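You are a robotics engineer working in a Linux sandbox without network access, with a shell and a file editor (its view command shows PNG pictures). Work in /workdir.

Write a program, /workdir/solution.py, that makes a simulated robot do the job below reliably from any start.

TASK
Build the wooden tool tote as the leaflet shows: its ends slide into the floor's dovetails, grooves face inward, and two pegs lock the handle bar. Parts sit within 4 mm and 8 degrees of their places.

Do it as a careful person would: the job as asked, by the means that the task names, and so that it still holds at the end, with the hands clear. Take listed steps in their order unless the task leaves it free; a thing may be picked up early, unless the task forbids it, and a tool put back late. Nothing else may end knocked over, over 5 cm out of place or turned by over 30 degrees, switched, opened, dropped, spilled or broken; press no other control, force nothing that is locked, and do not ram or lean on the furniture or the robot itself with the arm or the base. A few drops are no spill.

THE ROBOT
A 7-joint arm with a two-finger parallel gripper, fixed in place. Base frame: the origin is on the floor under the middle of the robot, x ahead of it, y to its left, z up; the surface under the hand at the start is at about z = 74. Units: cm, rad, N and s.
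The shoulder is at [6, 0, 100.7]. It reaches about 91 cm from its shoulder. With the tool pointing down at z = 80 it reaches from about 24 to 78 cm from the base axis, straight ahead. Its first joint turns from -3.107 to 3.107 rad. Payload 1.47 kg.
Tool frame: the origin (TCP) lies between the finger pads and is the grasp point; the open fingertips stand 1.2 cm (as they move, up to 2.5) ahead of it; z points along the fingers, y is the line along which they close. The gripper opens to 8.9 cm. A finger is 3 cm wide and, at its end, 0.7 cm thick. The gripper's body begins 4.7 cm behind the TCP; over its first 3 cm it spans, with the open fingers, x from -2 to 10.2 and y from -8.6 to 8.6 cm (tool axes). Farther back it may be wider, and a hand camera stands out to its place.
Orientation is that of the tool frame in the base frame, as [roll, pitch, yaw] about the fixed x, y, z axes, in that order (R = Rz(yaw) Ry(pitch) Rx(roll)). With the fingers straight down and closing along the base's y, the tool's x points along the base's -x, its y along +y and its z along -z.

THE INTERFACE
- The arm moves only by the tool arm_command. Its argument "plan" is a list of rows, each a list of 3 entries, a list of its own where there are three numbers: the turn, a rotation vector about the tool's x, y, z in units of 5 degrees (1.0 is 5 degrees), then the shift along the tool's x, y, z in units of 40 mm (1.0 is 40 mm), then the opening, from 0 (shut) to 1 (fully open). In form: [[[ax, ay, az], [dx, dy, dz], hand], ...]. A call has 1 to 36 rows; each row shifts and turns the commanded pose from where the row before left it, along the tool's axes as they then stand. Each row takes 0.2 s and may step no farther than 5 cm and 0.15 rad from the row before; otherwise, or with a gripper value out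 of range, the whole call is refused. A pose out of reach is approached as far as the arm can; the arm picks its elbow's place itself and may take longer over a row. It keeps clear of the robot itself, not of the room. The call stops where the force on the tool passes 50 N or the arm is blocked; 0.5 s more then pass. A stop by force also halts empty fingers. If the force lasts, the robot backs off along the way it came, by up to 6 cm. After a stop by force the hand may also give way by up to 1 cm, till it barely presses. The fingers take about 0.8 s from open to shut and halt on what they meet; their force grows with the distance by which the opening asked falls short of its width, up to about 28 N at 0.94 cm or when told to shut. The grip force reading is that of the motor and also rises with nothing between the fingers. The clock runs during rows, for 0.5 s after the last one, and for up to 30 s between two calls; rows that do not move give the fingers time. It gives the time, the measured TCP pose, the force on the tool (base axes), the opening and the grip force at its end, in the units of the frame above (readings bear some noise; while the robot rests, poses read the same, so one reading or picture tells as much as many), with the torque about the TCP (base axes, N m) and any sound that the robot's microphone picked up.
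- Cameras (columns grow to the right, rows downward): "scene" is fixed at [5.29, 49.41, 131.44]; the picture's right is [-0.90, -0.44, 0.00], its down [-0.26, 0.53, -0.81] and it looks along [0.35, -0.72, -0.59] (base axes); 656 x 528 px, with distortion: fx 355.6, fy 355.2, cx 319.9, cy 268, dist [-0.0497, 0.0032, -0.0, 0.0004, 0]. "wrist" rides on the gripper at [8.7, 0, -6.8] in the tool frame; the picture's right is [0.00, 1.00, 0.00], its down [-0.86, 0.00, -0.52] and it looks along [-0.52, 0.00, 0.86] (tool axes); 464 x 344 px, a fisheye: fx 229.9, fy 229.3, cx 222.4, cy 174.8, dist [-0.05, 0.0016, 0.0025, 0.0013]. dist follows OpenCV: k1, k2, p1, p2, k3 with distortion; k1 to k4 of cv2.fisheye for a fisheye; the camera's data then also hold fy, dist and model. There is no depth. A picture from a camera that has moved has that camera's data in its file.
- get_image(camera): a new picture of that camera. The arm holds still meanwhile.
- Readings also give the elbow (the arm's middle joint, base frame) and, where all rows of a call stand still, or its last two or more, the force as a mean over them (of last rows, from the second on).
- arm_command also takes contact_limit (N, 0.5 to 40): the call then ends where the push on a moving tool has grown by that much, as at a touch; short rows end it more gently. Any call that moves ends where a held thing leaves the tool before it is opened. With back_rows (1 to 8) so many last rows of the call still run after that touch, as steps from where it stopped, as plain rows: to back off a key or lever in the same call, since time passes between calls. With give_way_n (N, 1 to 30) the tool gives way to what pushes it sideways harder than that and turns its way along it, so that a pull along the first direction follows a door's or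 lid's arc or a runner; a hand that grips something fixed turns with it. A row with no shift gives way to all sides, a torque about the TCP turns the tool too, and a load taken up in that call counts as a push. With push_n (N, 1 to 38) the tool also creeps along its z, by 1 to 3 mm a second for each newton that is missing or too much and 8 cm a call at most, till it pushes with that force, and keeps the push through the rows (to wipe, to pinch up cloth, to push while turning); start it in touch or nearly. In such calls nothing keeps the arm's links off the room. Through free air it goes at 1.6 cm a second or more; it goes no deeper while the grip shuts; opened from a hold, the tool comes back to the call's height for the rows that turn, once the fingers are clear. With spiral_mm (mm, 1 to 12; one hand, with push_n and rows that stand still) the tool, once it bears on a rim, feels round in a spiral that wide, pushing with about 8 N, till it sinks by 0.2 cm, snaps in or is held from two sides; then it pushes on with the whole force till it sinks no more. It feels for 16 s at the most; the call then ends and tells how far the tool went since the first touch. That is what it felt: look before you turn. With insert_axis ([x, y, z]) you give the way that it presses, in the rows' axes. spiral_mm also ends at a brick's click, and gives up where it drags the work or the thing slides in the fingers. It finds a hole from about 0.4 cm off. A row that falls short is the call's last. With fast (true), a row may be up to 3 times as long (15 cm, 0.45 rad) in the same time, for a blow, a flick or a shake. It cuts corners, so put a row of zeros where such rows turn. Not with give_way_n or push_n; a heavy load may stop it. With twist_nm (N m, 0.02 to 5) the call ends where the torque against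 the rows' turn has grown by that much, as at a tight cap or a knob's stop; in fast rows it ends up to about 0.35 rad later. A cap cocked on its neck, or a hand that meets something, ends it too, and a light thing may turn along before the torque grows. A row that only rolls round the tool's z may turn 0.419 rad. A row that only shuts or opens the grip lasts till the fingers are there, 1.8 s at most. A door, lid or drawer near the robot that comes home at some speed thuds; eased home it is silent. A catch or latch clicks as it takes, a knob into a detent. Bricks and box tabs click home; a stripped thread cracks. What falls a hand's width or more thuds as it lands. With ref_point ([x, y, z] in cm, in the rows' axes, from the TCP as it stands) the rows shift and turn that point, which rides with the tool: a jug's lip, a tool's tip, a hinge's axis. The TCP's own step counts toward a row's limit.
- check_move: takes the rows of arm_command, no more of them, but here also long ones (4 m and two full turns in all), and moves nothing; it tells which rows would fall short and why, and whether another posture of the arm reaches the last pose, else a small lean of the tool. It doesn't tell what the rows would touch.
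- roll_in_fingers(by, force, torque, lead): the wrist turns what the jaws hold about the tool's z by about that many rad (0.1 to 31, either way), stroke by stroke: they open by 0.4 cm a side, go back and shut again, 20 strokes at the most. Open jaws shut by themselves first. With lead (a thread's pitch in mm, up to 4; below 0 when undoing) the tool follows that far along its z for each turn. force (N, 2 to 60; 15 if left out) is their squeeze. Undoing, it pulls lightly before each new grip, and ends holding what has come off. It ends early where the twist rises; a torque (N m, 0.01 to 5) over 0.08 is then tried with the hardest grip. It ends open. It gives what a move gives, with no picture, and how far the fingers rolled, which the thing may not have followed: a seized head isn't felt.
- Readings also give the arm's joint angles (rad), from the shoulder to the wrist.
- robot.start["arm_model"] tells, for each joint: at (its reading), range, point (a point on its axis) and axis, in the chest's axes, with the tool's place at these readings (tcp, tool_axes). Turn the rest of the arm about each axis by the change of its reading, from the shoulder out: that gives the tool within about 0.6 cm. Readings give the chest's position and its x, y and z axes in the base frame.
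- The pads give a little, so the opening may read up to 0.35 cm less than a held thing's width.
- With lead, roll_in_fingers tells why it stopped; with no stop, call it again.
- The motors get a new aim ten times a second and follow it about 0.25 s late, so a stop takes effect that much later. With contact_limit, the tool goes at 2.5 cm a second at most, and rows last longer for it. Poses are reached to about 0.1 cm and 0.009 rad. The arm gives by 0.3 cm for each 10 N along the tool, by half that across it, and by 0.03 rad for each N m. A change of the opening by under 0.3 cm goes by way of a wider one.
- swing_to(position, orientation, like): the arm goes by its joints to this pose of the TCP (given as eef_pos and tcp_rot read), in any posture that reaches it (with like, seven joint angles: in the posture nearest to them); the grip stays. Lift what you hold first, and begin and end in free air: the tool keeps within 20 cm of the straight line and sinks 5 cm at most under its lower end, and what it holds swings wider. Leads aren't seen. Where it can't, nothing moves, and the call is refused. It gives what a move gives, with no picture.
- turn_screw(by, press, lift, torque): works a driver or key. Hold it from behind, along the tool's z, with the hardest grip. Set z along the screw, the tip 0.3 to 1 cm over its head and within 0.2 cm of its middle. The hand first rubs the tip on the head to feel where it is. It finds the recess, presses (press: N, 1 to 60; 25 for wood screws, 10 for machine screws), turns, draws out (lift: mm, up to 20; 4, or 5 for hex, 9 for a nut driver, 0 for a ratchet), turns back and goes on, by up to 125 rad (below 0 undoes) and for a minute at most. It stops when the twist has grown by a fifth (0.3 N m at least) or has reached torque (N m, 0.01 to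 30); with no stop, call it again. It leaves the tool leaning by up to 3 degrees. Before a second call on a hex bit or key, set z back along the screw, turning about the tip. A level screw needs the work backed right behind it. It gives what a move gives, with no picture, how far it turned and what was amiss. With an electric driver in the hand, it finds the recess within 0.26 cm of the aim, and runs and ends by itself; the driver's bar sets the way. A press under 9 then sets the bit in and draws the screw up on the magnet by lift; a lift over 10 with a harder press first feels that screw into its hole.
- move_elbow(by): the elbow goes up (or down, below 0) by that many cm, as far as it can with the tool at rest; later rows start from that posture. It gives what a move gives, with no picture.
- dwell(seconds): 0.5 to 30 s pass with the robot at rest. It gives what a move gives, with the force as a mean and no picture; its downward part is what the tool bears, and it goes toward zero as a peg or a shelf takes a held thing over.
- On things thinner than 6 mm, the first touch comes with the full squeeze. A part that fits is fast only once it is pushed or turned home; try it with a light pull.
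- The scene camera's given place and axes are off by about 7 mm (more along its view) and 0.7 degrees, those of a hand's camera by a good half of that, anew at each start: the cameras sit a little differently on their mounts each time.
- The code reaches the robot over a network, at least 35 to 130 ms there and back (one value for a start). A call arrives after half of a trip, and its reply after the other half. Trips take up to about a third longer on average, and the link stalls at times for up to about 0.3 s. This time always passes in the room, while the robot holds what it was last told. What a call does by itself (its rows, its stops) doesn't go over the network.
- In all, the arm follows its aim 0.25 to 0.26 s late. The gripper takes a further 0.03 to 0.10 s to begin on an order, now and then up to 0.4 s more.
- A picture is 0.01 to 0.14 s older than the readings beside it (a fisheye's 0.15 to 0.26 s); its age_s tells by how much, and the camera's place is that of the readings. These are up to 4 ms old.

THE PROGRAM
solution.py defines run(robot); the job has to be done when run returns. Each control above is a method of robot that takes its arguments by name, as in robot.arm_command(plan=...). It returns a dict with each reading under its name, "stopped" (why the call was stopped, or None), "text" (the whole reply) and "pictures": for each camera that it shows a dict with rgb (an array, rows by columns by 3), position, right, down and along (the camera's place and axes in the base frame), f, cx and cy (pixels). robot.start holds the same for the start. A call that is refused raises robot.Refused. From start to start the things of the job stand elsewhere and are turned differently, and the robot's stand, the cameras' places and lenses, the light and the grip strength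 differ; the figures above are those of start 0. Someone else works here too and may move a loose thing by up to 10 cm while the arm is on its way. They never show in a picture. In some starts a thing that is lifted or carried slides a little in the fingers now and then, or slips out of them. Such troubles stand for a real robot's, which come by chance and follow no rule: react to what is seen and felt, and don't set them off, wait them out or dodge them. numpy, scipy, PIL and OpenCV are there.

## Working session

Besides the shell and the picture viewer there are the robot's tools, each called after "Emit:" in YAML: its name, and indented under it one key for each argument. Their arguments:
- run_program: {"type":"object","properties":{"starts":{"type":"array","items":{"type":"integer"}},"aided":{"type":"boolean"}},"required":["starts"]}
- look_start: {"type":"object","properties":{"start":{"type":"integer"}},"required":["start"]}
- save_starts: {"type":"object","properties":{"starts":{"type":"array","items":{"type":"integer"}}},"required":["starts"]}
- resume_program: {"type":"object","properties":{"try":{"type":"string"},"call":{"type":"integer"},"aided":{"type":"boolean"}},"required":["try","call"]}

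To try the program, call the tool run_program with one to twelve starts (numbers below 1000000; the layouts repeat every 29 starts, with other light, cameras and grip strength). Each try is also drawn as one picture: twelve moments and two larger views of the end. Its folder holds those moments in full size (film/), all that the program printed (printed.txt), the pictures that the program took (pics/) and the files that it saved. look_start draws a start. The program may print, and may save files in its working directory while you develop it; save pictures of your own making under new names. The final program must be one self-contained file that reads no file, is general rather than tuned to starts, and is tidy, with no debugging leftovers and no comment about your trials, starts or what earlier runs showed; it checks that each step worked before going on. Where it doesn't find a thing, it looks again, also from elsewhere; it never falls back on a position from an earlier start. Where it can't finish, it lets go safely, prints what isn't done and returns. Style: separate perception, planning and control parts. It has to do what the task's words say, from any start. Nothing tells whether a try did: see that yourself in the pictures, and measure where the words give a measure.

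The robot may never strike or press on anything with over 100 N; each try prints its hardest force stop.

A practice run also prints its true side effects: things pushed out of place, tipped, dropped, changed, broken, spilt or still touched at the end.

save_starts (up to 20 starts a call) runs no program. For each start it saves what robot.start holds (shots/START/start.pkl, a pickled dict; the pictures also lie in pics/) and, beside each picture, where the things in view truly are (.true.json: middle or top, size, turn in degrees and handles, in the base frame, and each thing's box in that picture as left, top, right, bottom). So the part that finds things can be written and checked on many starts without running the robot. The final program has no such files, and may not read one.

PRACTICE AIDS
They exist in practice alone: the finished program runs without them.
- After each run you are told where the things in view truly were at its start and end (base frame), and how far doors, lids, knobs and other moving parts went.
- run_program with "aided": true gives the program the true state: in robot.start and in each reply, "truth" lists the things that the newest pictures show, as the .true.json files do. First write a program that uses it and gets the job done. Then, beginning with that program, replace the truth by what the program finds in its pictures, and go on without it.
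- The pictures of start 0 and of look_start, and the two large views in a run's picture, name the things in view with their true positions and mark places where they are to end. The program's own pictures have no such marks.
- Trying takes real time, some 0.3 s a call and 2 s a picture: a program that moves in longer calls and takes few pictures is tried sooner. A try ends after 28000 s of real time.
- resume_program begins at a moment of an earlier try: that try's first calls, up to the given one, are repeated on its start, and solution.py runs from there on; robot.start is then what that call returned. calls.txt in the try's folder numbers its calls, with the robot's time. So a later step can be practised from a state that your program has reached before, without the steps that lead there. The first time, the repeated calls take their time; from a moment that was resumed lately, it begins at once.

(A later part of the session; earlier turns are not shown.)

```bash
cd /workdir && cat > dev/lg.sh <<'E'
#!/bin/bash
grep -E "^ *[0-9]+ +[0-9.]+ .* n[0-9]|fit#|^--|^\*\*|went since" /workdir/runs/$1/out.txt | sed -E 's/ +/ /g; s/\[ /[/g; s/ \]/]/g' | cut -c1-${2:-260}
E
chmod +x dev/lg.sh; dev/lg.sh 012_start2 | tail -n +20;  echo; dev/lg.sh 012_start4 | tail -8; echo;  dev/lg.sh 012_start1 | tail -8
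```

```text
 fit#19 build kit[0.00 0.00 0.00 | 0 0 0] floor s0.94
 fit#20 build kit[0.00 0.00 0.00 | 0 0 0] floor s0.93
 18 34.4 hover<pick n17 at [-19.98 -7.02 18.48] e[-0.01 -0.02 -0.02 | -1 2 2] F [-0.3 -0.4 1.] M [0.02 -0.02 -0.01] w 2.51 {'mean force': [-0.11, 0.0, 0.07]} [0.7 0.1 0.6 2. -0.1 1. 0.6]
 fit#22 pick kit[-0.03 0.01 -0.02 | -0 -0 0] first end [-0.00 -0.01 -0.00 | -0 1 -0] s0.92 floor s0.97
 20 39.2 pick<fit_end n20 at [-19.87 -7.01 11.57] e[0.09 0.00 0.07 | -1 2 1] F [-0.2 -0.6 -0.6] M [-0.01 -0.01 0.] w 2.51 co=5 
 21 40.4 set_opening<pick n1 at [-19.9 -6.97 11.55] e[0.06 0.04 0.05 | -0 2 -1] F [0.6 -0.3 0.3] M [-0.02 -0.02 -0.04] w 1.22 {'mean force': [-0.22, 0.04, 0.01]} 
 22 43.1 lift<fit_end n11 at [-19.83 -7. 15.81] e[0.07 -0.03 0.06 | 2 0 2] F [0.1 -0.6 -1.3] M [0.04 -0.05 0.02] w 1.22 co=8 
 23 48.7 carry<fit_end n25 at [11.56 -10.72 13.05] e[0.03 -0.06 -0.02 | -0 3 1] F [0.6 -0.1 -1.1] M [-0.02 0.01 0.03] w 1.22 [0.3 -0.1 0.3 2.4 0. 0.8 -0.2]
 fit#25 check_hold kit[0.04 0.02 0.01 | 0 0 -1] grip[0.07 0.02 0.20 | 1 -49 0] first end [-0.01 -11.21 0.46 | -50 4 1] s0.92 floor s0.97
 26 52.0 fit_end<build n11 at [11.52 -10.86 12.65] e[0.03 -0.07 -0.07 | 2 4 1] F [0.4 0.6 -0.7] M [0.01 0.02 -0.] w 1.22 co=4 
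 27 55.3 enter<fit_end n21 at [11.56 -10.12 12.66] e[0.07 -0.73 -0.06 | -5 4 -1] F [0.3 -0.3 -2.4] M [-0.13 -0.08 -0.01] w 1.22 co=3 stopped in row 13: TOUCH {'stopped in row 13': "the force on the tool changed by as much as was asked; the commanded pose now l
 28 68.2 feel_round<enter n1 at [11.67 -5.29 12.47] e[0.18 4.83 -0.24 | 4 11 15] F [0.5 0.9 0.8] M [-0.11 -0.11 -0.07] w 1.22 pu=3 sp=3.0 in=[1.0, 0.0, 0.05] {'mean force': [-0.95, -0.95, -1.27], 'the tool went since the first touch': [3.41, 3.29, -0.2]} 
the tool went since the first touch: [3.41, 3.29, -0.2]
 29 72.4 fit_end<build n18 at [11.51 -0.6 12.62] e[0.02 -0.11 -0.02 | -4 4 -1] F [-0.3 -2.8 -2.9] M [-0.4 -0.02 0.04] w 1.22 co=6 
 fit#27 fit_end kit[0.03 -0.01 0.03 | -0 0 1] grip[0.04 0.01 0.27 | -0 -57 1] first end [-0.03 -0.73 -0.07 | -12 3 -3] s0.91 floor s0.97
 31 75.5 feel_to<fit_end n11 at [11.5 -0.15 12.64] e[0.03 -0.14 -0.06 | -2 5 -1] F [0.5 -3.9 -3.9] M [-0.4 -0.02 0.02] w 1.22 co=6 
 32 78.4 let_go<fit_end n9 at [11.34 -0.08 19.42] e[-0.14 -0.07 0.04 | 8 6 -3] F [0.4 -0.2 0.3] M [0.01 0.01 -0.] w 2.46 {'mean force': [-0.11, 0.19, -0.32]} 
 fit#30 check_seat kit[-0.03 -0.01 -0.03 | 0 0 -0] first end [0.00 -0.20 -0.16 | -5 0 2] s0.94 floor s0.94
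 35 82.9 hover<pick n16 at [-26.83 -6.97 18.66] e[-0.07 0.04 0.16 | 8 4 2] F [0.9 -0.1 -0.9] M [0.04 0.01 -0.02] w 2.46 {'mean force': [-0.19, 0.06, -0.23]} [0.9 0.3 0.6 1.8 -0.2 1.1 0.7]
 fit#32 pick kit[0.01 0.03 -0.02 | -0 0 2] second end [0.01 0.04 -0.00 | -0 0 -1] s0.93 floor s0.97
 37 87.7 pick<fit_end n20 at [-26.78 -7.06 11.66] e[0.01 -0.08 0.16 | 9 4 8] F [0.4 0.1 -0.4] M [0.03 0.01 0.03] w 2.46 co=5 
 38 88.8 set_opening<pick n1 at [-26.77 -7.07 11.66] e[0.01 -0.09 0.16 | 7 4 3] F [0.1 1.3 -0.4] M [-0.01 -0.01 0.01] w 1.20 {'mean force': [-0.04, 0.05, 0.09]} 
 39 91.5 lift<fit_end n11 at [-26.82 -7.1 15.99] e[-0.05 -0.03 0.13 | 2 -0 -0] F [0.2 0.4 -1.5] M [0.02 0.01 -0.01] w 1.20 co=8 
 40 95.9 carry<fit_end n19 at [-11.46 -10.81 13.22] e[0.03 -0.01 0.04 | 7 -0 2] F [0.4 0.2 -0.9] M [-0. -0.03 0.04] w 1.20 [0.6 -0.1 0.5 2.3 0. 0.8 0.4]
 fit#35 check_hold kit[0.03 -0.01 0.02 | -0 -0 -1] grip[0.04 0.03 0.26 | -1 -8 1] second end [0.07 -10.67 0.53 | 6 -1 2] s0.95 floor s0.96
 fit#36 check_hold kit[0.00 0.00 0.01 | -0 -0 0] grip[0.06 0.03 0.22 | -1 -8 1] second end [0.06 -10.65 0.57 | 6 -1 2] s0.94 floor s0.96
 43 98.5 fit_end<build n6 at [-11.47 -10.8 12.8] e[0.06 0.00 0.06 | 5 -1 1] F [-0. -0. -1.6] M [-0.02 0.01 -0.01] w 1.20 co=4 
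 44 103.2 enter<fit_end n21 at [-11.55 -9.42 12.77] e[-0.01 -0.02 0.03 | -4 -1 1] F [-0.2 -1.8 -2.3] M [-0.22 0.02 0.] w 1.20 co=3 
 45 109.6 fit_end<build n29 at [-11.5 -0.71 12.79] e[0.05 -0.21 0.13 | -4 3 2] F [-0.4 -3.7 -4.1] M [-0.3 0.02 0.03] w 1.20 co=6 
 fit#38 fit_end kit[-0.01 -0.05 0.00 | -0 -0 -1] grip[0.04 0.03 0.25 | -1 -13 1] second end [0.04 -0.74 0.14 | -7 4 5] s0.91 floor s0.97
 47 112.8 feel_to<fit_end n12 at [-11.5 0.13 12.76] e[0.07 0.15 0.07 | -3 4 5] F [-0.2 -2.5 -3.] M [-0.18 -0.01 0.] w 1.20 co=6 
 48 115.3 let_go<fit_end n9 at [-11.5 0.17 19.76] e[0.07 0.18 0.24 | 11 6 5] F [-0.8 -0.5 -0.4] M [-0.03 -0. 0.03] w 2.38 {'mean force': [0.3, 0.09, 0.16]} 
 fit#41 check_seat kit[-0.03 0.02 -0.01 | -0 -0 0] second end [0.03 0.04 -0.18 | -6 -0 4] s0.94 floor s0.94
 51 120.2 hover<pick n18 at [25.02 -6.04 11.24] e[-0.03 0.26 0.04 | 6 3 3] F [-0. 0. -0.6] M [-0. -0.01 -0.01] w 2.38 {'mean force': [0.26, 0.14, -0.49]} [0.2 0.2 0.1 2.1 -0. 0.8 1.1]
 fit#43 pick kit[0.04 0.02 0.03 | 0 0 -1] first side [0.03 -0.03 -0.00 | -2 1 0] s0.92 floor s0.85
 53 124.2 pick<fit_side n15 at [25.02 -5.96 6.6] e[0.01 0.34 -0.00 | 5 3 6] F [0.6 0.6 0.7] M [-0.01 -0.01 0.03] w 2.38 co=5 
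 54 125.3 set_opening<pick n1 at [25.02 -6.2 6.53] e[0.01 0.10 -0.07 | -4 5 5] F [-0.1 -4. 1.6] M [-0.16 -0.01 -0.04] w 1.01 {'mean force': [-2.4, -2.03, 1.05]} 
 55 127.7 lift<fit_side n9 at [25.08 -5.87 9.51] e[0.07 0.33 -0.02 | 8 1 -1] F [0.7 0.4 -0.3] M [-0.02 0.02 -0.05] w 1.01 co=8 
 56 134.4 carry<fit_side n31 at [-1.89 5.82 14.92] e[0.07 0.22 0.10 | 2 4 -1] F [-0.7 -0.3 -0.6] M [-0.01 0.01 -0.01] w 1.01 [0.7 0.4 0.2 1.8 -0.1 1. 1.8]
 fit#46 check_hold kit[-0.04 -0.04 -0.01 | -0 0 0] grip[-0.06 0.03 -0.01 | 1 -1 3] first side [0.06 0.17 8.02 | 3 9 -16] s0.97 floor s0.94
 fit#47 check_hold kit[0.00 0.00 -0.00 | -0 0 -0] grip[-0.04 0.03 -0.04 | 1 3 3] first side [0.09 0.17 8.06 | 3 5 -16] s0.96 floor s0.94
 59 140.2 fit_side<build n22 at [-1.99 5.74 11.94] e[0.02 0.11 0.13 | 3 5 -2] F [0.1 0.2 -1.3] M [0.03 0.03 0.] w 1.01 co=4 
 fit#50 check_hold kit[0.01 -0.05 -0.05 | -0 0 0] grip[-0.05 0.03 -0.02 | 1 -1 3] first side [-0.10 0.11 5.09 | 5 9 -16] s0.97 floor s0.96
 fit#51 check_hold kit[0.01 0.00 -0.01 | -0 0 0] grip[-0.04 0.03 -0.03 | 1 2 4] first side [-0.07 0.11 5.12 | 5 6 -17] s0.96 floor s0.96
 62 145.2 enter<lower_in n19 at [-2.03 5.68 10.75] e[-0.04 0.08 0.07 | -1 1 5] F [0.8 0.5 -0.9] M [-0.02 0.04 -0.] w 1.01 co=3 
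 63 147.8 feel_to<lower_in n10 at [-2.04 5.71 6.93] e[-0.05 0.10 0.10 | -1 1 7] F [-0.2 0.1 -1.] M [0.09 0.02 0.08] w 1.01 co=6 
 64 149.9 let_go<lower_in n7 at [-2.02 5.69 11.71] e[-0.04 0.09 0.13 | 8 -4 7] F [0.4 0.4 -0.1] M [-0.01 0.01 0.01] w 2.20 {'mean force': [0.15, 0.49, 0.2]} 
 fit#54 check_seat kit[-0.03 0.04 0.04 | -0 0 -0] first side [-0.09 -0.06 -0.03 | -2 7 -7] s0.98 floor s0.96
 67 154.6 hover<pick n18 at [25.09 -12.41 11.26] e[0.08 0.08 0.06 | 2 -4 5] F [-0.8 0.1 0.6] M [-0.02 -0.01 0.01] w 2.20 {'mean force': [0.32, 0.09, -0.39]} [0.3 0. -0. 2.3 -0. 0.8 1.1]
 fit#56 pick kit[0.04 0.06 0.04 | 0 -0 -0] second side [0.01 -0.06 -0.00 | -0 1 -0] s0.96 floor s0.91
 69 158.4 pick<fit_side n15 at [25.08 -12.38 6.6] e[0.05 0.13 -0.00 | 2 -4 5] F [0.1 -0.4 -0.4] M [0.01 -0.02 0.01] w 2.20 co=5 
 70 159.6 set_opening<pick n1 at [25.08 -12.45 6.59] e[0.06 0.07 -0.01 | -1 -5 2] F [0.1 -1.8 -0.] M [-0.07 0.03 -0.11] w 1.02 {'mean force': [-0.75, -0.95, 0.45]} 
 71 161.9 lift<fit_side n9 at [25.07 -12.28 9.61] e[-0.02 0.17 0.02 | 3 1 2] F [0. -0.3 -0.8] M [0.02 0.04 -0.01] w 1.02 co=8 
 72 167.9 carry<fit_side n27 at [-1.91 -5.58 14.95] e[0.03 0.07 0.07 | 3 -2 8] F [0.3 0.8 -1.6] M [-0. 0.01 -0.01] w 1.02 [0.6 0. 0.3 2.2 -0. 0.9 1.7]
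 fit#59 check_hold kit[-0.03 -0.02 -0.03 | -0 -0 0] grip[-0.11 0.02 0.05 | -0 -8 -0] second side [0.01 0.02 8.03 | 4 -0 -5] s0.96 floor s0.94
 fit#60 check_hold kit[0.00 -0.00 -0.00 | -0 -0 -0] grip[-0.09 0.02 0.03 | -0 -6 -0] second side [0.04 0.02 8.06 | 4 -2 -5] s0.96 floor s0.94
 75 173.7 fit_side<build n22 at [-1.97 -5.48 12.03] e[-0.04 0.09 0.07 | 3 -3 3] F [-0.4 -0.1 -1.9] M [-0. 0.01 -0.01] w 1.02 co=4 
 fit#63 check_hold kit[-0.02 -0.03 -0.03 | -0 -0 0] grip[-0.09 0.03 0.05 | -1 -9 -0] second side [-0.05 0.12 5.11 | 3 1 -5] s0.96 floor s0.96
 fit#64 check_hold kit[0.01 -0.00 -0.00 | -0 -0 0] grip[-0.09 0.03 0.05 | -1 -6 -0] second side [-0.03 0.12 5.12 | 3 -1 -5] s0.96 floor s0.96
 78 178.7 enter<lower_in n18 at [-1.91 -5.56 10.79] e[0.03 -0.00 -0.04 | 3 -0 -5] F [-0.8 -0. -0.7] M [-0.01 0.01 0.03] w 1.02 co=3 
 79 181.3 feel_to<lower_in n10 at [-1.88 -5.51 6.97] e[0.05 0.04 -0.01 | -1 2 -2] F [-0.4 -1.1 1.] M [-0.08 0.08 0.04] w 1.02 co=6 
 80 183.8 let_go<lower_in n7 at [-2.04 -5.55 11.53] e[-0.10 0.01 -0.01 | 1 2 -2] F [-1.1 -0.4 -0.3] M [-0.03 0.03 0.06] w 2.21 {'mean force': [-0.23, -0.01, 0.17]} 
 fit#67 check_seat kit[-0.01 0.02 0.04 | -0 0 -0] second side [0.03 0.00 -0.07 | -0 6 -7] s0.97 floor s0.92
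 83 189.0 hover<pick n20 at [-22.36 5.44 9.54] e[0.13 -0.05 -0.13 | 2 0 -2] F [0.1 -0.6 -0.3] M [0.05 0.01 0.01] w 2.13 {'mean force': [0.39, 0.22, -0.67]} [0.9 0.5 0.4 2. -0.9 0.5 1.2]
 fit#69 pick kit[0.03 -0.04 0.01 | 0 0 0] first divider [0.00 -0.05 -0.00 | -0 1 1] s0.92 floor s0.87
 85 192.4 pick<fit_divider n13 at [-22.42 5.61 5.97] e[0.07 0.13 -0.03 | 2 -0 -7] F [-1.1 -1. 0.8] M [0. -0.01 -0.03] w 2.13 co=5 
 86 193.5 set_opening<pick n1 at [-22.42 5.6 5.97] e[0.07 0.12 -0.03 | 2 -0 -5] F [0.3 -0.1 0.3] M [0. -0.04 0.01] w 0.79 {'mean force': [0.13, 0.08, 0.2]} 
 87 195.7 lift<fit_divider n8 at [-22.4 5.64 8.44] e[0.02 0.03 -0.13 | 0 0 -2] F [0.5 0.2 -0.4] M [-0.01 0.01 -0.] w 0.79 co=8 
 88 202.6 carry<fit_divider n32 at [5.48 -2.84 14.2] e[-0.07 0.04 -0.02 | 2 -2 -4] F [-0.6 0.1 -0.8] M [-0.04 0.01 -0.01] w 0.79 [0.7 -0.1 0.1 2.6 0.1 0.2 -0.1]
 fit#72 check_hold kit[-0.02 -0.01 0.01 | -0 -1 1] grip[-0.08 0.01 -0.04 | -0 -13 0] first divider [0.02 -0.03 6.36 | -8 -1 6] s0.94 floor s0.93
 fit#73 check_hold kit[-0.00 0.00 -0.00 | -0 -0 0] grip[-0.11 0.01 -0.05 | -0 -3 0] first divider [0.02 -0.00 6.39 | 3 -1 5] s0.94 floor s0.93
 91 208.0 enter<lower_in n19 at [5.5 -2.99 13.01] e[-0.01 -0.10 0.04 | 2 -1 -3] F [0.2 0.1 -0.3] M [-0.01 -0. 0.03] w 0.79 co=3 
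 92 211.2 feel_to<lower_in n13 at [5.43 -3.01 7.86] e[-0.07 -0.11 -0.01 | 4 -1 -4] F [0.7 0.7 -0.3] M [0. -0.03 0.06] w 0.79 co=6 
 93 213.3 let_go<lower_in n7 at [5.56 -2.95 11.46] e[0.05 -0.05 -0.09 | 2 -1 -3] F [-0.6 -0.8 -0.5] M [-0.01 0.04 0.03] w 1.98 {'mean force': [0.27, -0.08, 0.27]} 
 fit#76 check_seat kit[0.00 0.01 -0.02 | -0 -0 -0] first divider [-0.05 -0.11 -0.08 | 3 -1 4] s0.95 floor s0.92
 96 218.3 hover<pick n19 at [-30.02 5.39 9.91] e[-0.02 -0.13 0.24 | 3 1 -5] F [-0.2 0.2 -0.4] M [0.01 -0.03 0.02] w 2.10 {'mean force': [-0.03, 0.06, -0.31]} [1.1 0.6 0.3 1.8 -0.8 0.6 1.2]
 fit#78 pick kit[0.04 0.01 0.03 | 0 0 0] second divider [0.01 -0.05 0.00 | 0 0 -1] s0.68 floor s0.91
 98 221.7 pick<fit_divider n13 at [-29.98 5.4 6.05] e[0.01 -0.08 0.05 | 3 1 -2] F [-0.1 -0.4 -0.2] M [-0.01 0.02 -0.01] w 2.10 co=5 
 99 222.6 set_opening<pick n1 at [-29.98 5.4 6.06] e[0.01 -0.08 0.06 | 3 1 -2] F [0.2 0.4 -0.1] M [-0.02 -0.01 -0.] w 0.79 {'mean force': [-0.09, -0.12, -0.05]} 
100 224.8 lift<fit_divider n8 at [-29.92 5.3 8.67] e[0.06 -0.09 0.01 | -2 0 0] F [-0.8 0.2 -0.4] M [-0.04 0.04 0.03] w 0.79 co=8 
101 231.5 carry<fit_divider n31 at [0.01 -3.13 14.31] e[0.03 -0.06 -0.01 | 2 4 2] F [-0.4 -0.8 0.3] M [0.01 -0.01 -0.03] w 0.79 [0.8 -0.1 0.1 2.6 -0.1 0.2 0.2]
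 fit#81 check_hold kit[-0.03 -0.01 -0.03 | -0 -0 -0] grip[0.04 -0.01 0.16 | 0 -15 -1] second divider [0.01 -0.09 6.39 | -10 4 7] s0.77 floor s0.95
 fit#82 check_hold kit[0.00 0.00 -0.00 | -0 -0 0] grip[0.02 0.00 0.14 | 0 -3 -0] second divider [0.01 -0.05 6.43 | 1 4 7] s0.76 floor s0.95
104 236.8 enter<lower_in n19 at [-0.09 -3.17 13.1] e[-0.04 -0.10 0.02 | 2 4 2] F [-0.6 1.3 0.3] M [0.01 -0.02 -0.02] w 0.79 co=3 
105 240.0 feel_to<lower_in n13 at [-0.03 -3.2 7.98] e[0.02 -0.12 0.00 | 2 4 2] F [0.8 0.8 -1.2] M [-0.03 -0.01 0.04] w 0.79 co=6 
106 241.9 let_go<lower_in n6 at [-0.12 -3.32 11.57] e[-0.07 -0.24 0.03 | 2 4 2] F [-1. 0.6 -0.2] M [0.01 -0.05 -0.02] w 2.01 {'mean force': [-0.03, 0.14, 0.27]} 
 fit#85 check_seat kit[0.02 0.02 0.02 | 0 0 -0] second divider [-0.09 -0.13 -0.10 | 2 3 5] s0.70 floor s0.96
109 246.8 hover<pick n18 at [-33.54 -10.06 9.58] e[0.00 -0.01 -0.09 | 5 -1 -6] F [0.4 -0.8 0.5] M [-0.01 0. -0.02] w 2.01 {'mean force': [0.13, 0.19, -0.5]} [1. 0.3 0.6 2.1 -1. 0.6 1.6]
 fit#87 pick kit[0.02 -0.01 0.00 | -0 0 1] third divider [0.03 -0.01 0.00 | -0 0 1] s0.87 floor s0.90
111 250.0 pick<fit_divider n12 at [-33.58 -10.05 5.84] e[-0.10 -0.04 -0.16 | 3 0 0] F [-0.5 -0.4 1.1] M [-0.03 0.01 0.02] w 2.01 co=5 
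112 251.1 set_opening<pick n1 at [-33.58 -10.05 5.83] e[-0.10 -0.04 -0.17 | 3 -1 -0] F [0.4 0.1 0.1] M [0.04 -0. -0.02] w 0.78 {'mean force': [-0.03, -0.14, -0.1]} 
113 253.3 lift<fit_divider n8 at [-33.65 -10.08 8.24] e[-0.07 -0.03 -0.19 | -0 1 1] F [-0.1 0.2 -0.6] M [-0.01 0.03 0.03] w 0.78 co=8 
114 259.4 carry<fit_divider n28 at [-5.61 -3.17 13.96] e[-0.04 -0.12 -0.13 | -0 0 -2] F [0.3 0.1 0.1] M [-0.01 0.01 -0.01] w 0.78 [0.6 -0.1 0.4 2.5 -0.3 0.2 0.5]
 fit#90 check_hold kit[-0.05 0.01 -0.01 | -0 -0 -0] grip[0.13 0.01 -0.09 | -1 -18 0] third divider [-0.04 -0.21 6.27 | -14 -0 -0] s0.84 floor s0.94
 fit#91 check_hold kit[-0.00 0.00 0.00 | -0 -0 0] grip[0.09 0.02 -0.11 | -0 -3 0] third divider [-0.04 -0.16 6.31 | 0 -0 0] s0.83 floor s0.94
117 264.8 enter<lower_in n19 at [-5.57 -3.12 12.86] e[-0.01 -0.06 0.04 | -0 -1 1] F [0.8 -0.1 -1.1] M [-0.04 0.01 -0.01] w 0.78 co=3 
118 267.9 feel_to<lower_in n13 at [-5.59 -3.15 7.64] e[-0.03 -0.09 -0.08 | -0 0 1] F [-0.6 -0.4 -0.3] M [-0.03 -0.03 0.02] w 0.78 co=6 
119 270.1 let_go<lower_in n7 at [-5.54 -3.18 11.35] e[0.02 -0.11 -0.10 | -0 -1 1] F [0.5 1.2 -0.2] M [-0.02 -0.01 0.] w 2.01 {'mean force': [0.18, 0.03, 0.12]} 
 fit#94 check_seat kit[-0.02 -0.02 -0.00 | 0 0 0] third divider [-0.10 -0.08 -0.18 | -3 0 3] s0.69 floor s0.93
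122 275.5 hover<pick n21 at [2.86 11.44 7.23] e[-0.13 -0.37 0.03 | 1 0 -1] F [-0.6 0.7 0.] M [-0.01 -0.01 0.03] w 3.31 {'mean force': [0.1, -0.18, -0.54]} [0.7 0.7 0.2 1.5 -0.1 1. -1.5]
 fit#96 pick kit[-0.02 0.06 0.04 | 0 -0 -2] handle bar [0.04 -0.03 -0.00 | 0 0 0] s0.96 floor s0.82
124 278.5 pick<fit_bar n11 at [2.99 11.68 4.2] e[-0.06 -0.09 -0.00 | 1 1 -0] F [0.7 0.1 0.3] M [0.01 0. -0.01] w 3.31 co=5 
125 279.6 set_opening<pick n1 at [2.99 11.7 4.22] e[-0.06 -0.08 0.02 | -0 1 -2] F [1. 0.4 0.1] M [0. -0.08 -0.01] w 1.99 {'mean force': [-0.09, 0.05, 0.15]} 
126 281.6 lift<fit_bar n7 at [2.84 11.59 6.43] e[-0.15 -0.11 -0.09 | 0 -0 2] F [0.4 0.5 -1.2] M [-0.03 -0.04 0.01] w 1.99 co=8 
127 283.6 carry<fit_bar n30 at [8.05 11.63 14.78] e[-23.12 11.68 -0.09 | 0 -2 3] F [1.8 -0.6 0.2] M [0.03 0.16 0.05] w 0.00 stopped in row 8: the held thing left the tool {'stopped in row 8': 'the held thing left the tool; the commanded pose is now the measure

 48 112.3 let_go<fit_end n9 at [-11.43 0.05 19.69] e[0.10 0.11 0.19 | 1 1 2] F [0.1 -0.3 0.1] M [-0.01 0. -0.01] w 2.36 {'mean force': [-0.07, -0.03, -0.13]} 
 fit#41 check_seat kit[-0.03 -0.00 -0.03 | -0 -0 -0] second end [0.00 0.03 -0.18 | -1 1 -1] s0.94 floor s0.94
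 51 117.2 hover<pick n18 at [25.06 -6.06 11.19] e[0.01 0.24 -0.02 | 3 2 2] F [0.4 -0.2 -0.1] M [0. -0.01 -0.03] w 2.36 {'mean force': [0.11, 0.75, -0.11]} [0.6 0.2 -0.1 2.1 0. 0.8 1.3]
 fit#43 pick kit[0.04 0.03 0.07 | 0 -0 -1] first side [0.00 -0.01 0.00 | -1 2 -0] s0.90 floor s0.82
 53 120.8 pick<fit_side n14 at [25.07 -6.07 6.61] e[0.08 0.23 0.01 | 3 2 3] F [0.7 0.4 -0.7] M [-0.03 -0.03 0.01] w 2.36 co=5 
 54 122.0 set_opening<pick n1 at [25.09 -6.18 6.58] e[0.09 0.11 -0.02 | -3 1 1] F [-0.2 -3.2 0.8] M [-0.13 0.01 -0.01] w 1.00 {'mean force': [-1.61, -1.55, 0.6]} 
 55 124.3 lift<fit_side n8 at [25.17 -5.92 9.56] e[0.09 0.27 -0.02 | 7 1 2] F [-0.1 0.6 -0.9] M [-0.05 0.04 -0.03] w 1.00 co=8 
 56 127.4 carry<fit_side n30 at [19.84 7.23 16.15] e[21.78 1.57 1.27 | 4 6 10] F [-2.9 -0.4 0.2] M [-0.02 -0.22 -0.01] w 0.00 stopped in row 13: the held thing left the tool {'heard': 'thud', 'stopped in row 13': 'the held thing left the tool; the commanded po

 fit#56 pick kit[0.01 0.09 0.06 | 0 -0 -1] second side [0.01 -0.07 0.00 | -0 0 -1] s0.96 floor s0.86
 70 163.4 pick<fit_side n14 at [25.11 -12.65 6.6] e[0.06 -0.12 -0.00 | 5 3 -2] F [0.7 0. -0.2] M [-0.01 -0. 0.01] w 2.19 co=5 
 71 164.6 set_opening<pick n1 at [25.02 -12.6 6.59] e[-0.03 -0.08 -0.01 | 5 3 -2] F [-0.4 1.3 0.] M [-0.01 -0.01 -0.] w 0.98 {'mean force': [-0.11, -0.12, -0.42]} 
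 72 166.8 lift<fit_side n8 at [25.07 -12.67 9.58] e[0.06 -0.07 -0.01 | 0 0 -0] F [-0.1 -0.3 -0.9] M [0. 0. -0.03] w 0.98 co=8 
 73 172.9 carry<fit_side n28 at [-1.94 -5.47 14.95] e[0.04 0.04 0.07 | 4 0 -6] F [-0.3 -0.1 -0.8] M [-0.01 0.04 0.02] w 0.98 [0.5 0. 0.3 2.2 0. 0.9 1.6]
 fit#59 check_hold kit[0.03 -0.03 -0.03 | -0 -0 1] grip[0.01 0.01 0.03 | 0 -4 -0] second side [-0.01 0.17 8.04 | 5 7 -4] s0.93 floor s0.93
 fit#60 check_hold kit[-0.00 0.00 -0.00 | -0 -0 -0] grip[0.03 0.01 0.01 | -0 2 -1] second side [0.05 0.17 8.08 | 5 1 -4] s0.89 floor s0.94
 76 176.8 fit_side<build n23 at [-2.11 -5.54 13.8] e[-0.06 -0.02 1.82 | 4 2 -1] F [0.4 0.1 -1.1] M [-0. 0.01 0.01] w 0.98 co=4 stopped in row 13: TOUCH {'stopped in row 13': "the force on the tool changed by as much as was asked; the commanded pose now lies on
```

View /workdir/runs/012_start4/film.png

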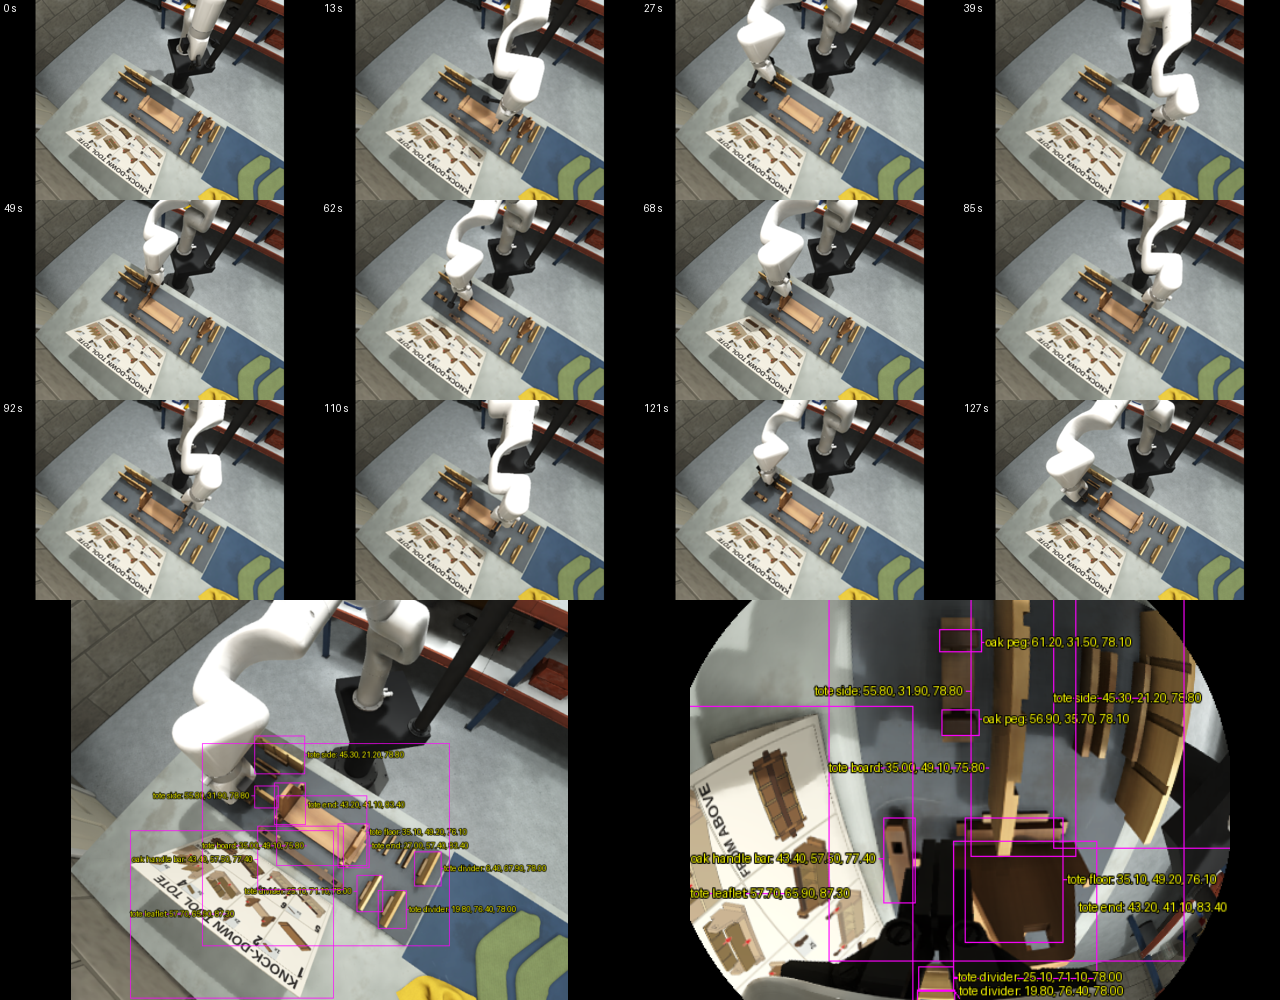

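```bash
cd /workdir && wc -l src/*.py dev/*.py dev/*.sh && cat src/0_geometry.py src/1_kit.py
```

```text
  156 src/0_geometry.py
  116 src/1_kit.py
  284 src/2_perception.py
   98 src/3_control.py
   62 src/4_planning.py
  249 src/5_job.py
   53 dev/base.py
   49 dev/cal0.py
   19 dev/cal1.py
   73 dev/debug.py
   70 dev/dims.py
   25 dev/exp1.py
   15 dev/exp2.py
   94 dev/geo.py
   18 dev/layouts.py
   39 dev/lib.py
    4 dev/rect.py
    8 dev/sheet.py
   14 dev/show.py
   25 dev/t_bias.py
   19 dev/t_cal.py
   13 dev/t_clear.py
    5 dev/t_coarse.py
   10 dev/t_fit.py
   27 dev/t_hand.py
   14 dev/t_hand2.py
   17 dev/t_reach.py
    9 dev/t_w.py
    2 dev/lg.sh
    4 dev/mk.sh
 1591 total
"""Builds the knock-down tool tote: ends, sides, dividers, handle bar, pegs.

Lengths are in cm and poses are 4x4 matrices. The kit frame lies on top of the board under the
middle of the tote's floor: x runs along the floor, y towards the leaflet, z up.
"""
import functools
import itertools

import cv2
import numpy as np
from scipy import ndimage
from scipy.spatial import ConvexHull, cKDTree
from scipy.spatial.transform import Rotation


class Trouble(Exception):
    """A step did not work."""


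# ======================================================================================
# Geometry
# ======================================================================================

def pose(position=(0, 0, 0), axes=None):
    T = np.eye(4)
    T[:3, 3] = position
    if axes is not None:
        T[:3, :3] = axes
    return T


def shift(x=0.0, y=0.0, z=0.0):
    return pose((x, y, z))


def turn(axis, degrees):
    return pose(axes=Rotation.from_euler(axis, degrees, degrees=True).as_matrix())


def from_vector(v):
    """The pose with shift v[:3] and rotation vector v[3:]."""
    return pose(v[:3], Rotation.from_rotvec(v[3:]).as_matrix())


def to_vector(T):
    return np.r_[T[:3, 3], Rotation.from_matrix(T[:3, :3]).as_rotvec()]


def inverse(T):
    return pose(-T[:3, :3].T @ T[:3, 3], T[:3, :3].T)


def apply(T, points):
    return np.asarray(points, float) @ T[:3, :3].T + T[:3, 3]


def between(A, B, share):
    """The pose that lies the given share of the way from A to B."""
    return A @ from_vector(share * to_vector(inverse(A) @ B))


def gap(A, B):
    """How far apart two poses are, counting a turn by what it does at 10 cm."""
    return np.linalg.norm(to_vector(inverse(A) @ B) * (1, 1, 1, 10, 10, 10))


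def at_height(T, z):
    return shift(z=z - T[2, 3]) @ T


def heading(T):
    """The direction of a pose's x axis about the vertical, in degrees."""
    return np.degrees(np.arctan2(T[1, 0], T[0, 0]))


def unit(v):
    return v / (np.linalg.norm(v, axis=-1, keepdims=True) + 1e-12)


def box(x0, x1, y0, y1, z0, z1):
    return np.array(list(itertools.product((x0, x1), (y0, y1), (z0, z1))), float)


def prism(axis, low, high, outline):
    return np.array([np.insert(np.array(p, float), axis, t) for t in (low, high) for p in outline])


def mirrored(solids, axis):
    """The solids together with their mirror images."""
    return solids + [s * np.where(np.arange(3) == axis, -1, 1) for s in solids]


class Solid:
    """A union of convex pieces, each given by its corners."""

    def __init__(self, pieces):
        self.pieces = pieces
        self.hulls = [ConvexHull(p) for p in pieces]
        self.planes = [h.equations[np.unique(h.equations.round(5) + 0.0, axis=0, return_index=True)[1]]
                       for h in self.hulls]
        self.corners = np.vstack(pieces)
        self.low, self.high = self.corners.min(0), self.corners.max(0)
        self.size = self.high - self.low
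        self.middle = (self.low + self.high) / 2
        self.bounds = np.c_[np.r_[np.eye(3), -np.eye(3)], np.r_[-self.high, self.low]]

    def distance(self, points):
        """About how far the points lie outside the solid; negative inside."""
        return np.min([(points @ E[:, :3].T + E[:, 3]).max(-1) for E in self.planes], axis=0)

    def least_distance(self, points, at_most):
        near = points[np.all(np.abs(points - self.middle) < self.size / 2 + max(at_most, 0), axis=1)]
        return min(at_most, self.distance(near).min()) if len(near) else at_most

    def hides(self, points, eye, grow=-0.015):
        """Which of the points cannot be seen from the eye."""
        hidden = np.zeros(len(points), bool)
        near = np.flatnonzero(self._crosses(self.bounds, points, eye, max(grow, 0)))
        if len(near):
            hidden[near] = np.any([self._crosses(E, points[near], eye, grow) for E in self.planes], axis=0)
        return hidden

    @staticmethod
    def _crosses(planes, points, eye, grow):
        a = planes[:, :3] @ points.T + (planes[:, 3:] - grow)
        b = (planes[:, :3] @ eye + planes[:, 3] - grow)[:, None]
        t = a / np.where(np.abs(a - b) < 1e-12, 1e-12, a - b)
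        enter = np.where(a > 0, np.where(b > 0, 2, t), 0).max(0)
        leave = np.where((a <= 0) & (b > 0), t, 1).min(0)
        return enter < leave


class Shape(Solid):
    """A solid with points along its outer edges, to be matched with pictures."""

    def __init__(self, pieces, gap=0.25):
        super().__init__(pieces)
        points, steps = [], []
        for corners, hull in zip(pieces, self.hulls):
            for i, k in itertools.product(range(len(hull.simplices)), range(3)):
                j = hull.neighbors[i, k]
                a, b = corners[np.delete(hull.simplices[i], k)]
                length = np.linalg.norm(b - a)
                if j > i and hull.equations[i, :3] @ hull.equations[j, :3] < 0.9 and length > 0.3:
                    n = max(1, round(length / gap))
                    points.append(a + np.outer((np.arange(n) + 0.5) / n, b - a))
                    steps.append(np.tile((b - a) / n, (n, 1)))
        points, steps = np.vstack(points), np.vstack(steps)
        across = unit(np.cross(steps, (0.31, 0.53, 0.79)))
        other = np.cross(unit(steps), across)
        angles = np.arange(24)[:, None, None] * np.pi / 12
        ring = points + 0.02 * (np.cos(angles) * across + np.sin(angles) * other)
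        outer = (self.distance(ring) <= 1e-9).mean(0) < 0.43
        self.points, self.steps = points[outer], steps[outer]


# ======================================================================================
# The kit and the hand
# ======================================================================================

TABLE_Z = 74.0
BOARD_THICKNESS = 1.2
FLOOR_TOP = 1.8
SLOT_X = 11.5          # the dovetail slots, from the middle of the floor
TAIL_HEIGHT = 0.9
SHOULDER_Z = 6.6       # on an end: where its grooves open
GROOVE_Y = 5.61        # on an end: the middle of its grooves
GROOVE_FOOT_Z = 2.0
WINDOW_Z = (10.8, 13.1)
NOTCH_Z = 2.75         # on a side: where its tenons begin
DIVIDER_X = (-5.5, 0.0, 5.5)
PEG_HOLE_X = 12.8
PEG_SHANK = 3.3


def end_shape():
    """Upright on its tail, with the grooves towards -x."""
    def half(z):
        return 4.8 - 2.42 * (z - SHOULDER_Z) / (14.5 - SHOULDER_Z)

    def slab(z0, z1, y0=None):
        left = [-half(z) if y0 is None else y0 for z in (z0, z1)]
        return prism(0, -0.6, 0.6, [(left[0], z0), (half(z0), z0), (half(z1), z1), (left[1], z1)])

    tail = np.vstack([box(-0.45, 0.45, -4.55, 4.55, 0, 0), box(-0.3, 0.3, -4.9, 4.9, TAIL_HEIGHT, TAIL_HEIGHT)])
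    return Shape([tail, box(-0.6, 0.6, -6.9, 6.9, TAIL_HEIGHT, GROOVE_FOOT_Z),
                  box(-0.6, 0.6, -5.04, 5.04, GROOVE_FOOT_Z, SHOULDER_Z),
                  slab(SHOULDER_Z, WINDOW_Z[0]), slab(WINDOW_Z[1], 14.5)]
                 + mirrored([box(-0.6, 0.6, 6.18, 6.9, GROOVE_FOOT_Z, SHOULDER_Z),
                             box(0.0, 0.6, 5.04, 6.18, GROOVE_FOOT_Z, SHOULDER_Z),
                             slab(*WINDOW_Z, y0=1.075)], 1))


def side_shape():
    """Upright along x, with the grooves towards +y."""
    return Shape([box(-10.85, 10.85, -0.5, 0.1, 0, 7.2)]
                 + mirrored([box(10.85, 11.45, -0.5, 0.5, NOTCH_Z, 7.2), box(0.47, 5.03, 0.1, 0.5, 0, 7.2),
                             box(5.97, 10.85, 0.1, 0.5, 0, 7.2)], 0))


def bar_shape():
    """Along x about its middle, with the peg holes along z."""
    tip = np.vstack([box(13.6, 15.0, -1, 1, -1, 1), box(15.3, 15.3, -0.7, 0.7, -0.7, 0.7)])
    return Shape([box(-12, 12, -1, 1, -1, 1)] + mirrored([tip] + mirrored([box(12, 13.6, 0.57, 1, -1, 1)], 1), 0))


def floor_shape():
    middle = prism(1, -5, 5, [(-10.92, 0.87), (10.92, 0.87), (11.12, FLOOR_TOP), (-11.12, FLOOR_TOP)])
    lip = prism(1, -5, 5, [(12.08, 0.87), (14, 0.87), (14, FLOOR_TOP), (11.88, FLOOR_TOP)])
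    return Shape([box(-14, 14, -5, 5, 0, 0.87), middle] + mirrored([lip], 0))


END, SIDE, BAR, FLOOR = end_shape(), side_shape(), bar_shape(), floor_shape()
DIVIDER = Shape([box(-0.4, 0.4, -5.45, 5.45, 0, 5.67)])
PEG = Shape([box(-0.58, 0.58, -0.41, 0.41, 0, PEG_SHANK), box(-0.58, 0.58, -1.18, 1.18, PEG_SHANK, 4.97)])

# Where the board's racks hold the parts.
RACKS = {
    "first end": (END, shift(-20, -7)),
    "second end": (END, shift(-26.8, -7) @ turn("z", 180)),
    "first side": (SIDE, shift(27, -6.3) @ turn("z", 180)),
    "second side": (SIDE, shift(27, -12.5)),
    "first divider": (DIVIDER, shift(-22.5, 8.5)),
    "second divider": (DIVIDER, shift(-30, 8.5)),
    "third divider": (DIVIDER, shift(-33.5, -7)),
    "handle bar": (BAR, shift(0, 11.8, 2.2)),
    "first peg": (PEG, shift(25, 6, 0.4)),
    "second peg": (PEG, shift(31, 6, 0.4)),
}


def fittings_shape():
    """The stops, rests and rails that are fixed to the board."""
    rails = {END: mirrored([box(0.68, 1.46, -3.5, 3.5, 0, 2.4)], 0),
             SIDE: mirrored([box(-4.5, 4.5, 0.58, 1.36, 0, 2.2)], 1),
             DIVIDER: mirrored([box(0.48, 1.26, -3, 3, 0, 1.8)], 0)}
    stops = mirrored([box(12.4, 14, 5.08, 6.06, 0, 0.7)], 1) + [box(14.08, 15.05, -3.5, 3.5, 0, 0.7)]
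    return Shape(mirrored(stops + [box(8.4, 9.6, 10, 13.6, 0, 1.2)], 0) + [box(23, 33, 4.8, 7.2, 0, 2.4)]
                 + [apply(T, rail) for shape, T in RACKS.values() for rail in rails.get(shape, [])])


FITTINGS = fittings_shape()
BOARD = Shape([box(-39, 39, -15, 15, -BOARD_THICKNESS, 0)], gap=0.5)

FULL_OPENING = 8.92
CAMERA_MOUNT = pose((8.66, 0, -6.76), Rotation.from_euler("zy", (90, -31.15), degrees=True).as_matrix())


def fingertip_lead(opening):
    """How far the fingertips stand ahead of the TCP."""
    return -2.98 + np.sqrt(5.5 ** 2 - (opening / 2 - 0.9) ** 2)


@functools.lru_cache(maxsize=None)
def hand_shape(opening, with_camera=True):
    """Fingers, knuckles, body and camera in the tool frame."""
    y, tip = opening / 2, fingertip_lead(opening)
    swing = np.arcsin((y - 0.9) / 5.5) + 0.49
    elbow = np.array([3.5, -9.0]) + 5.5 * np.array([np.sin(swing), np.cos(swing)])
    blade = prism(0, -1.6, 1.6, [(y, tip), (y + 0.7, tip), (y + 1.2, tip - 1.8), (y + 1.2, tip - 3.8), (y, tip - 3.8)])
    bracket = prism(0, -1.3, 1.3, [(y, tip - 3.8), (y + 1.6, tip - 3.8), (y + 3.3, tip - 5.9), (y + 3.3, tip - 6.8),
                                   (1.4, -7.5), (y, tip - 5.2)])
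    knuckle = prism(0, -0.65, 0.65, [(y + 2.6, tip - 5.6), elbow + (0, 0.3), elbow - (0, 0.5), (3.5, -9.6)])
    body = np.vstack([box(-2, 2, -4.4, 4.4, -4.7, -4.7), box(-2.2, 2.2, -5.3, 5.3, -5.6, -5.6),
                      box(-3.6, 3.6, -4.6, 4.6, -14.5, -14.5)])
    pieces = mirrored([blade, bracket, knuckle], 1) + [body, box(-3.9, 3.9, -3.9, 3.9, -26, -14.5),
                                                       box(-5.8, -3, -1.8, 1.8, -12.2, -8)]
    if with_camera:
        pieces += [apply(CAMERA_MOUNT, box(-1.8, 1.8, -1.4, 1.4, -2.5, 0)),
                   np.vstack([box(8.6, 9.4, -0.7, 0.7, -8.4, -8.4), box(3.4, 4.4, -0.7, 0.7, -13, -13)])]
    return Shape(pieces, gap=0.6)
```

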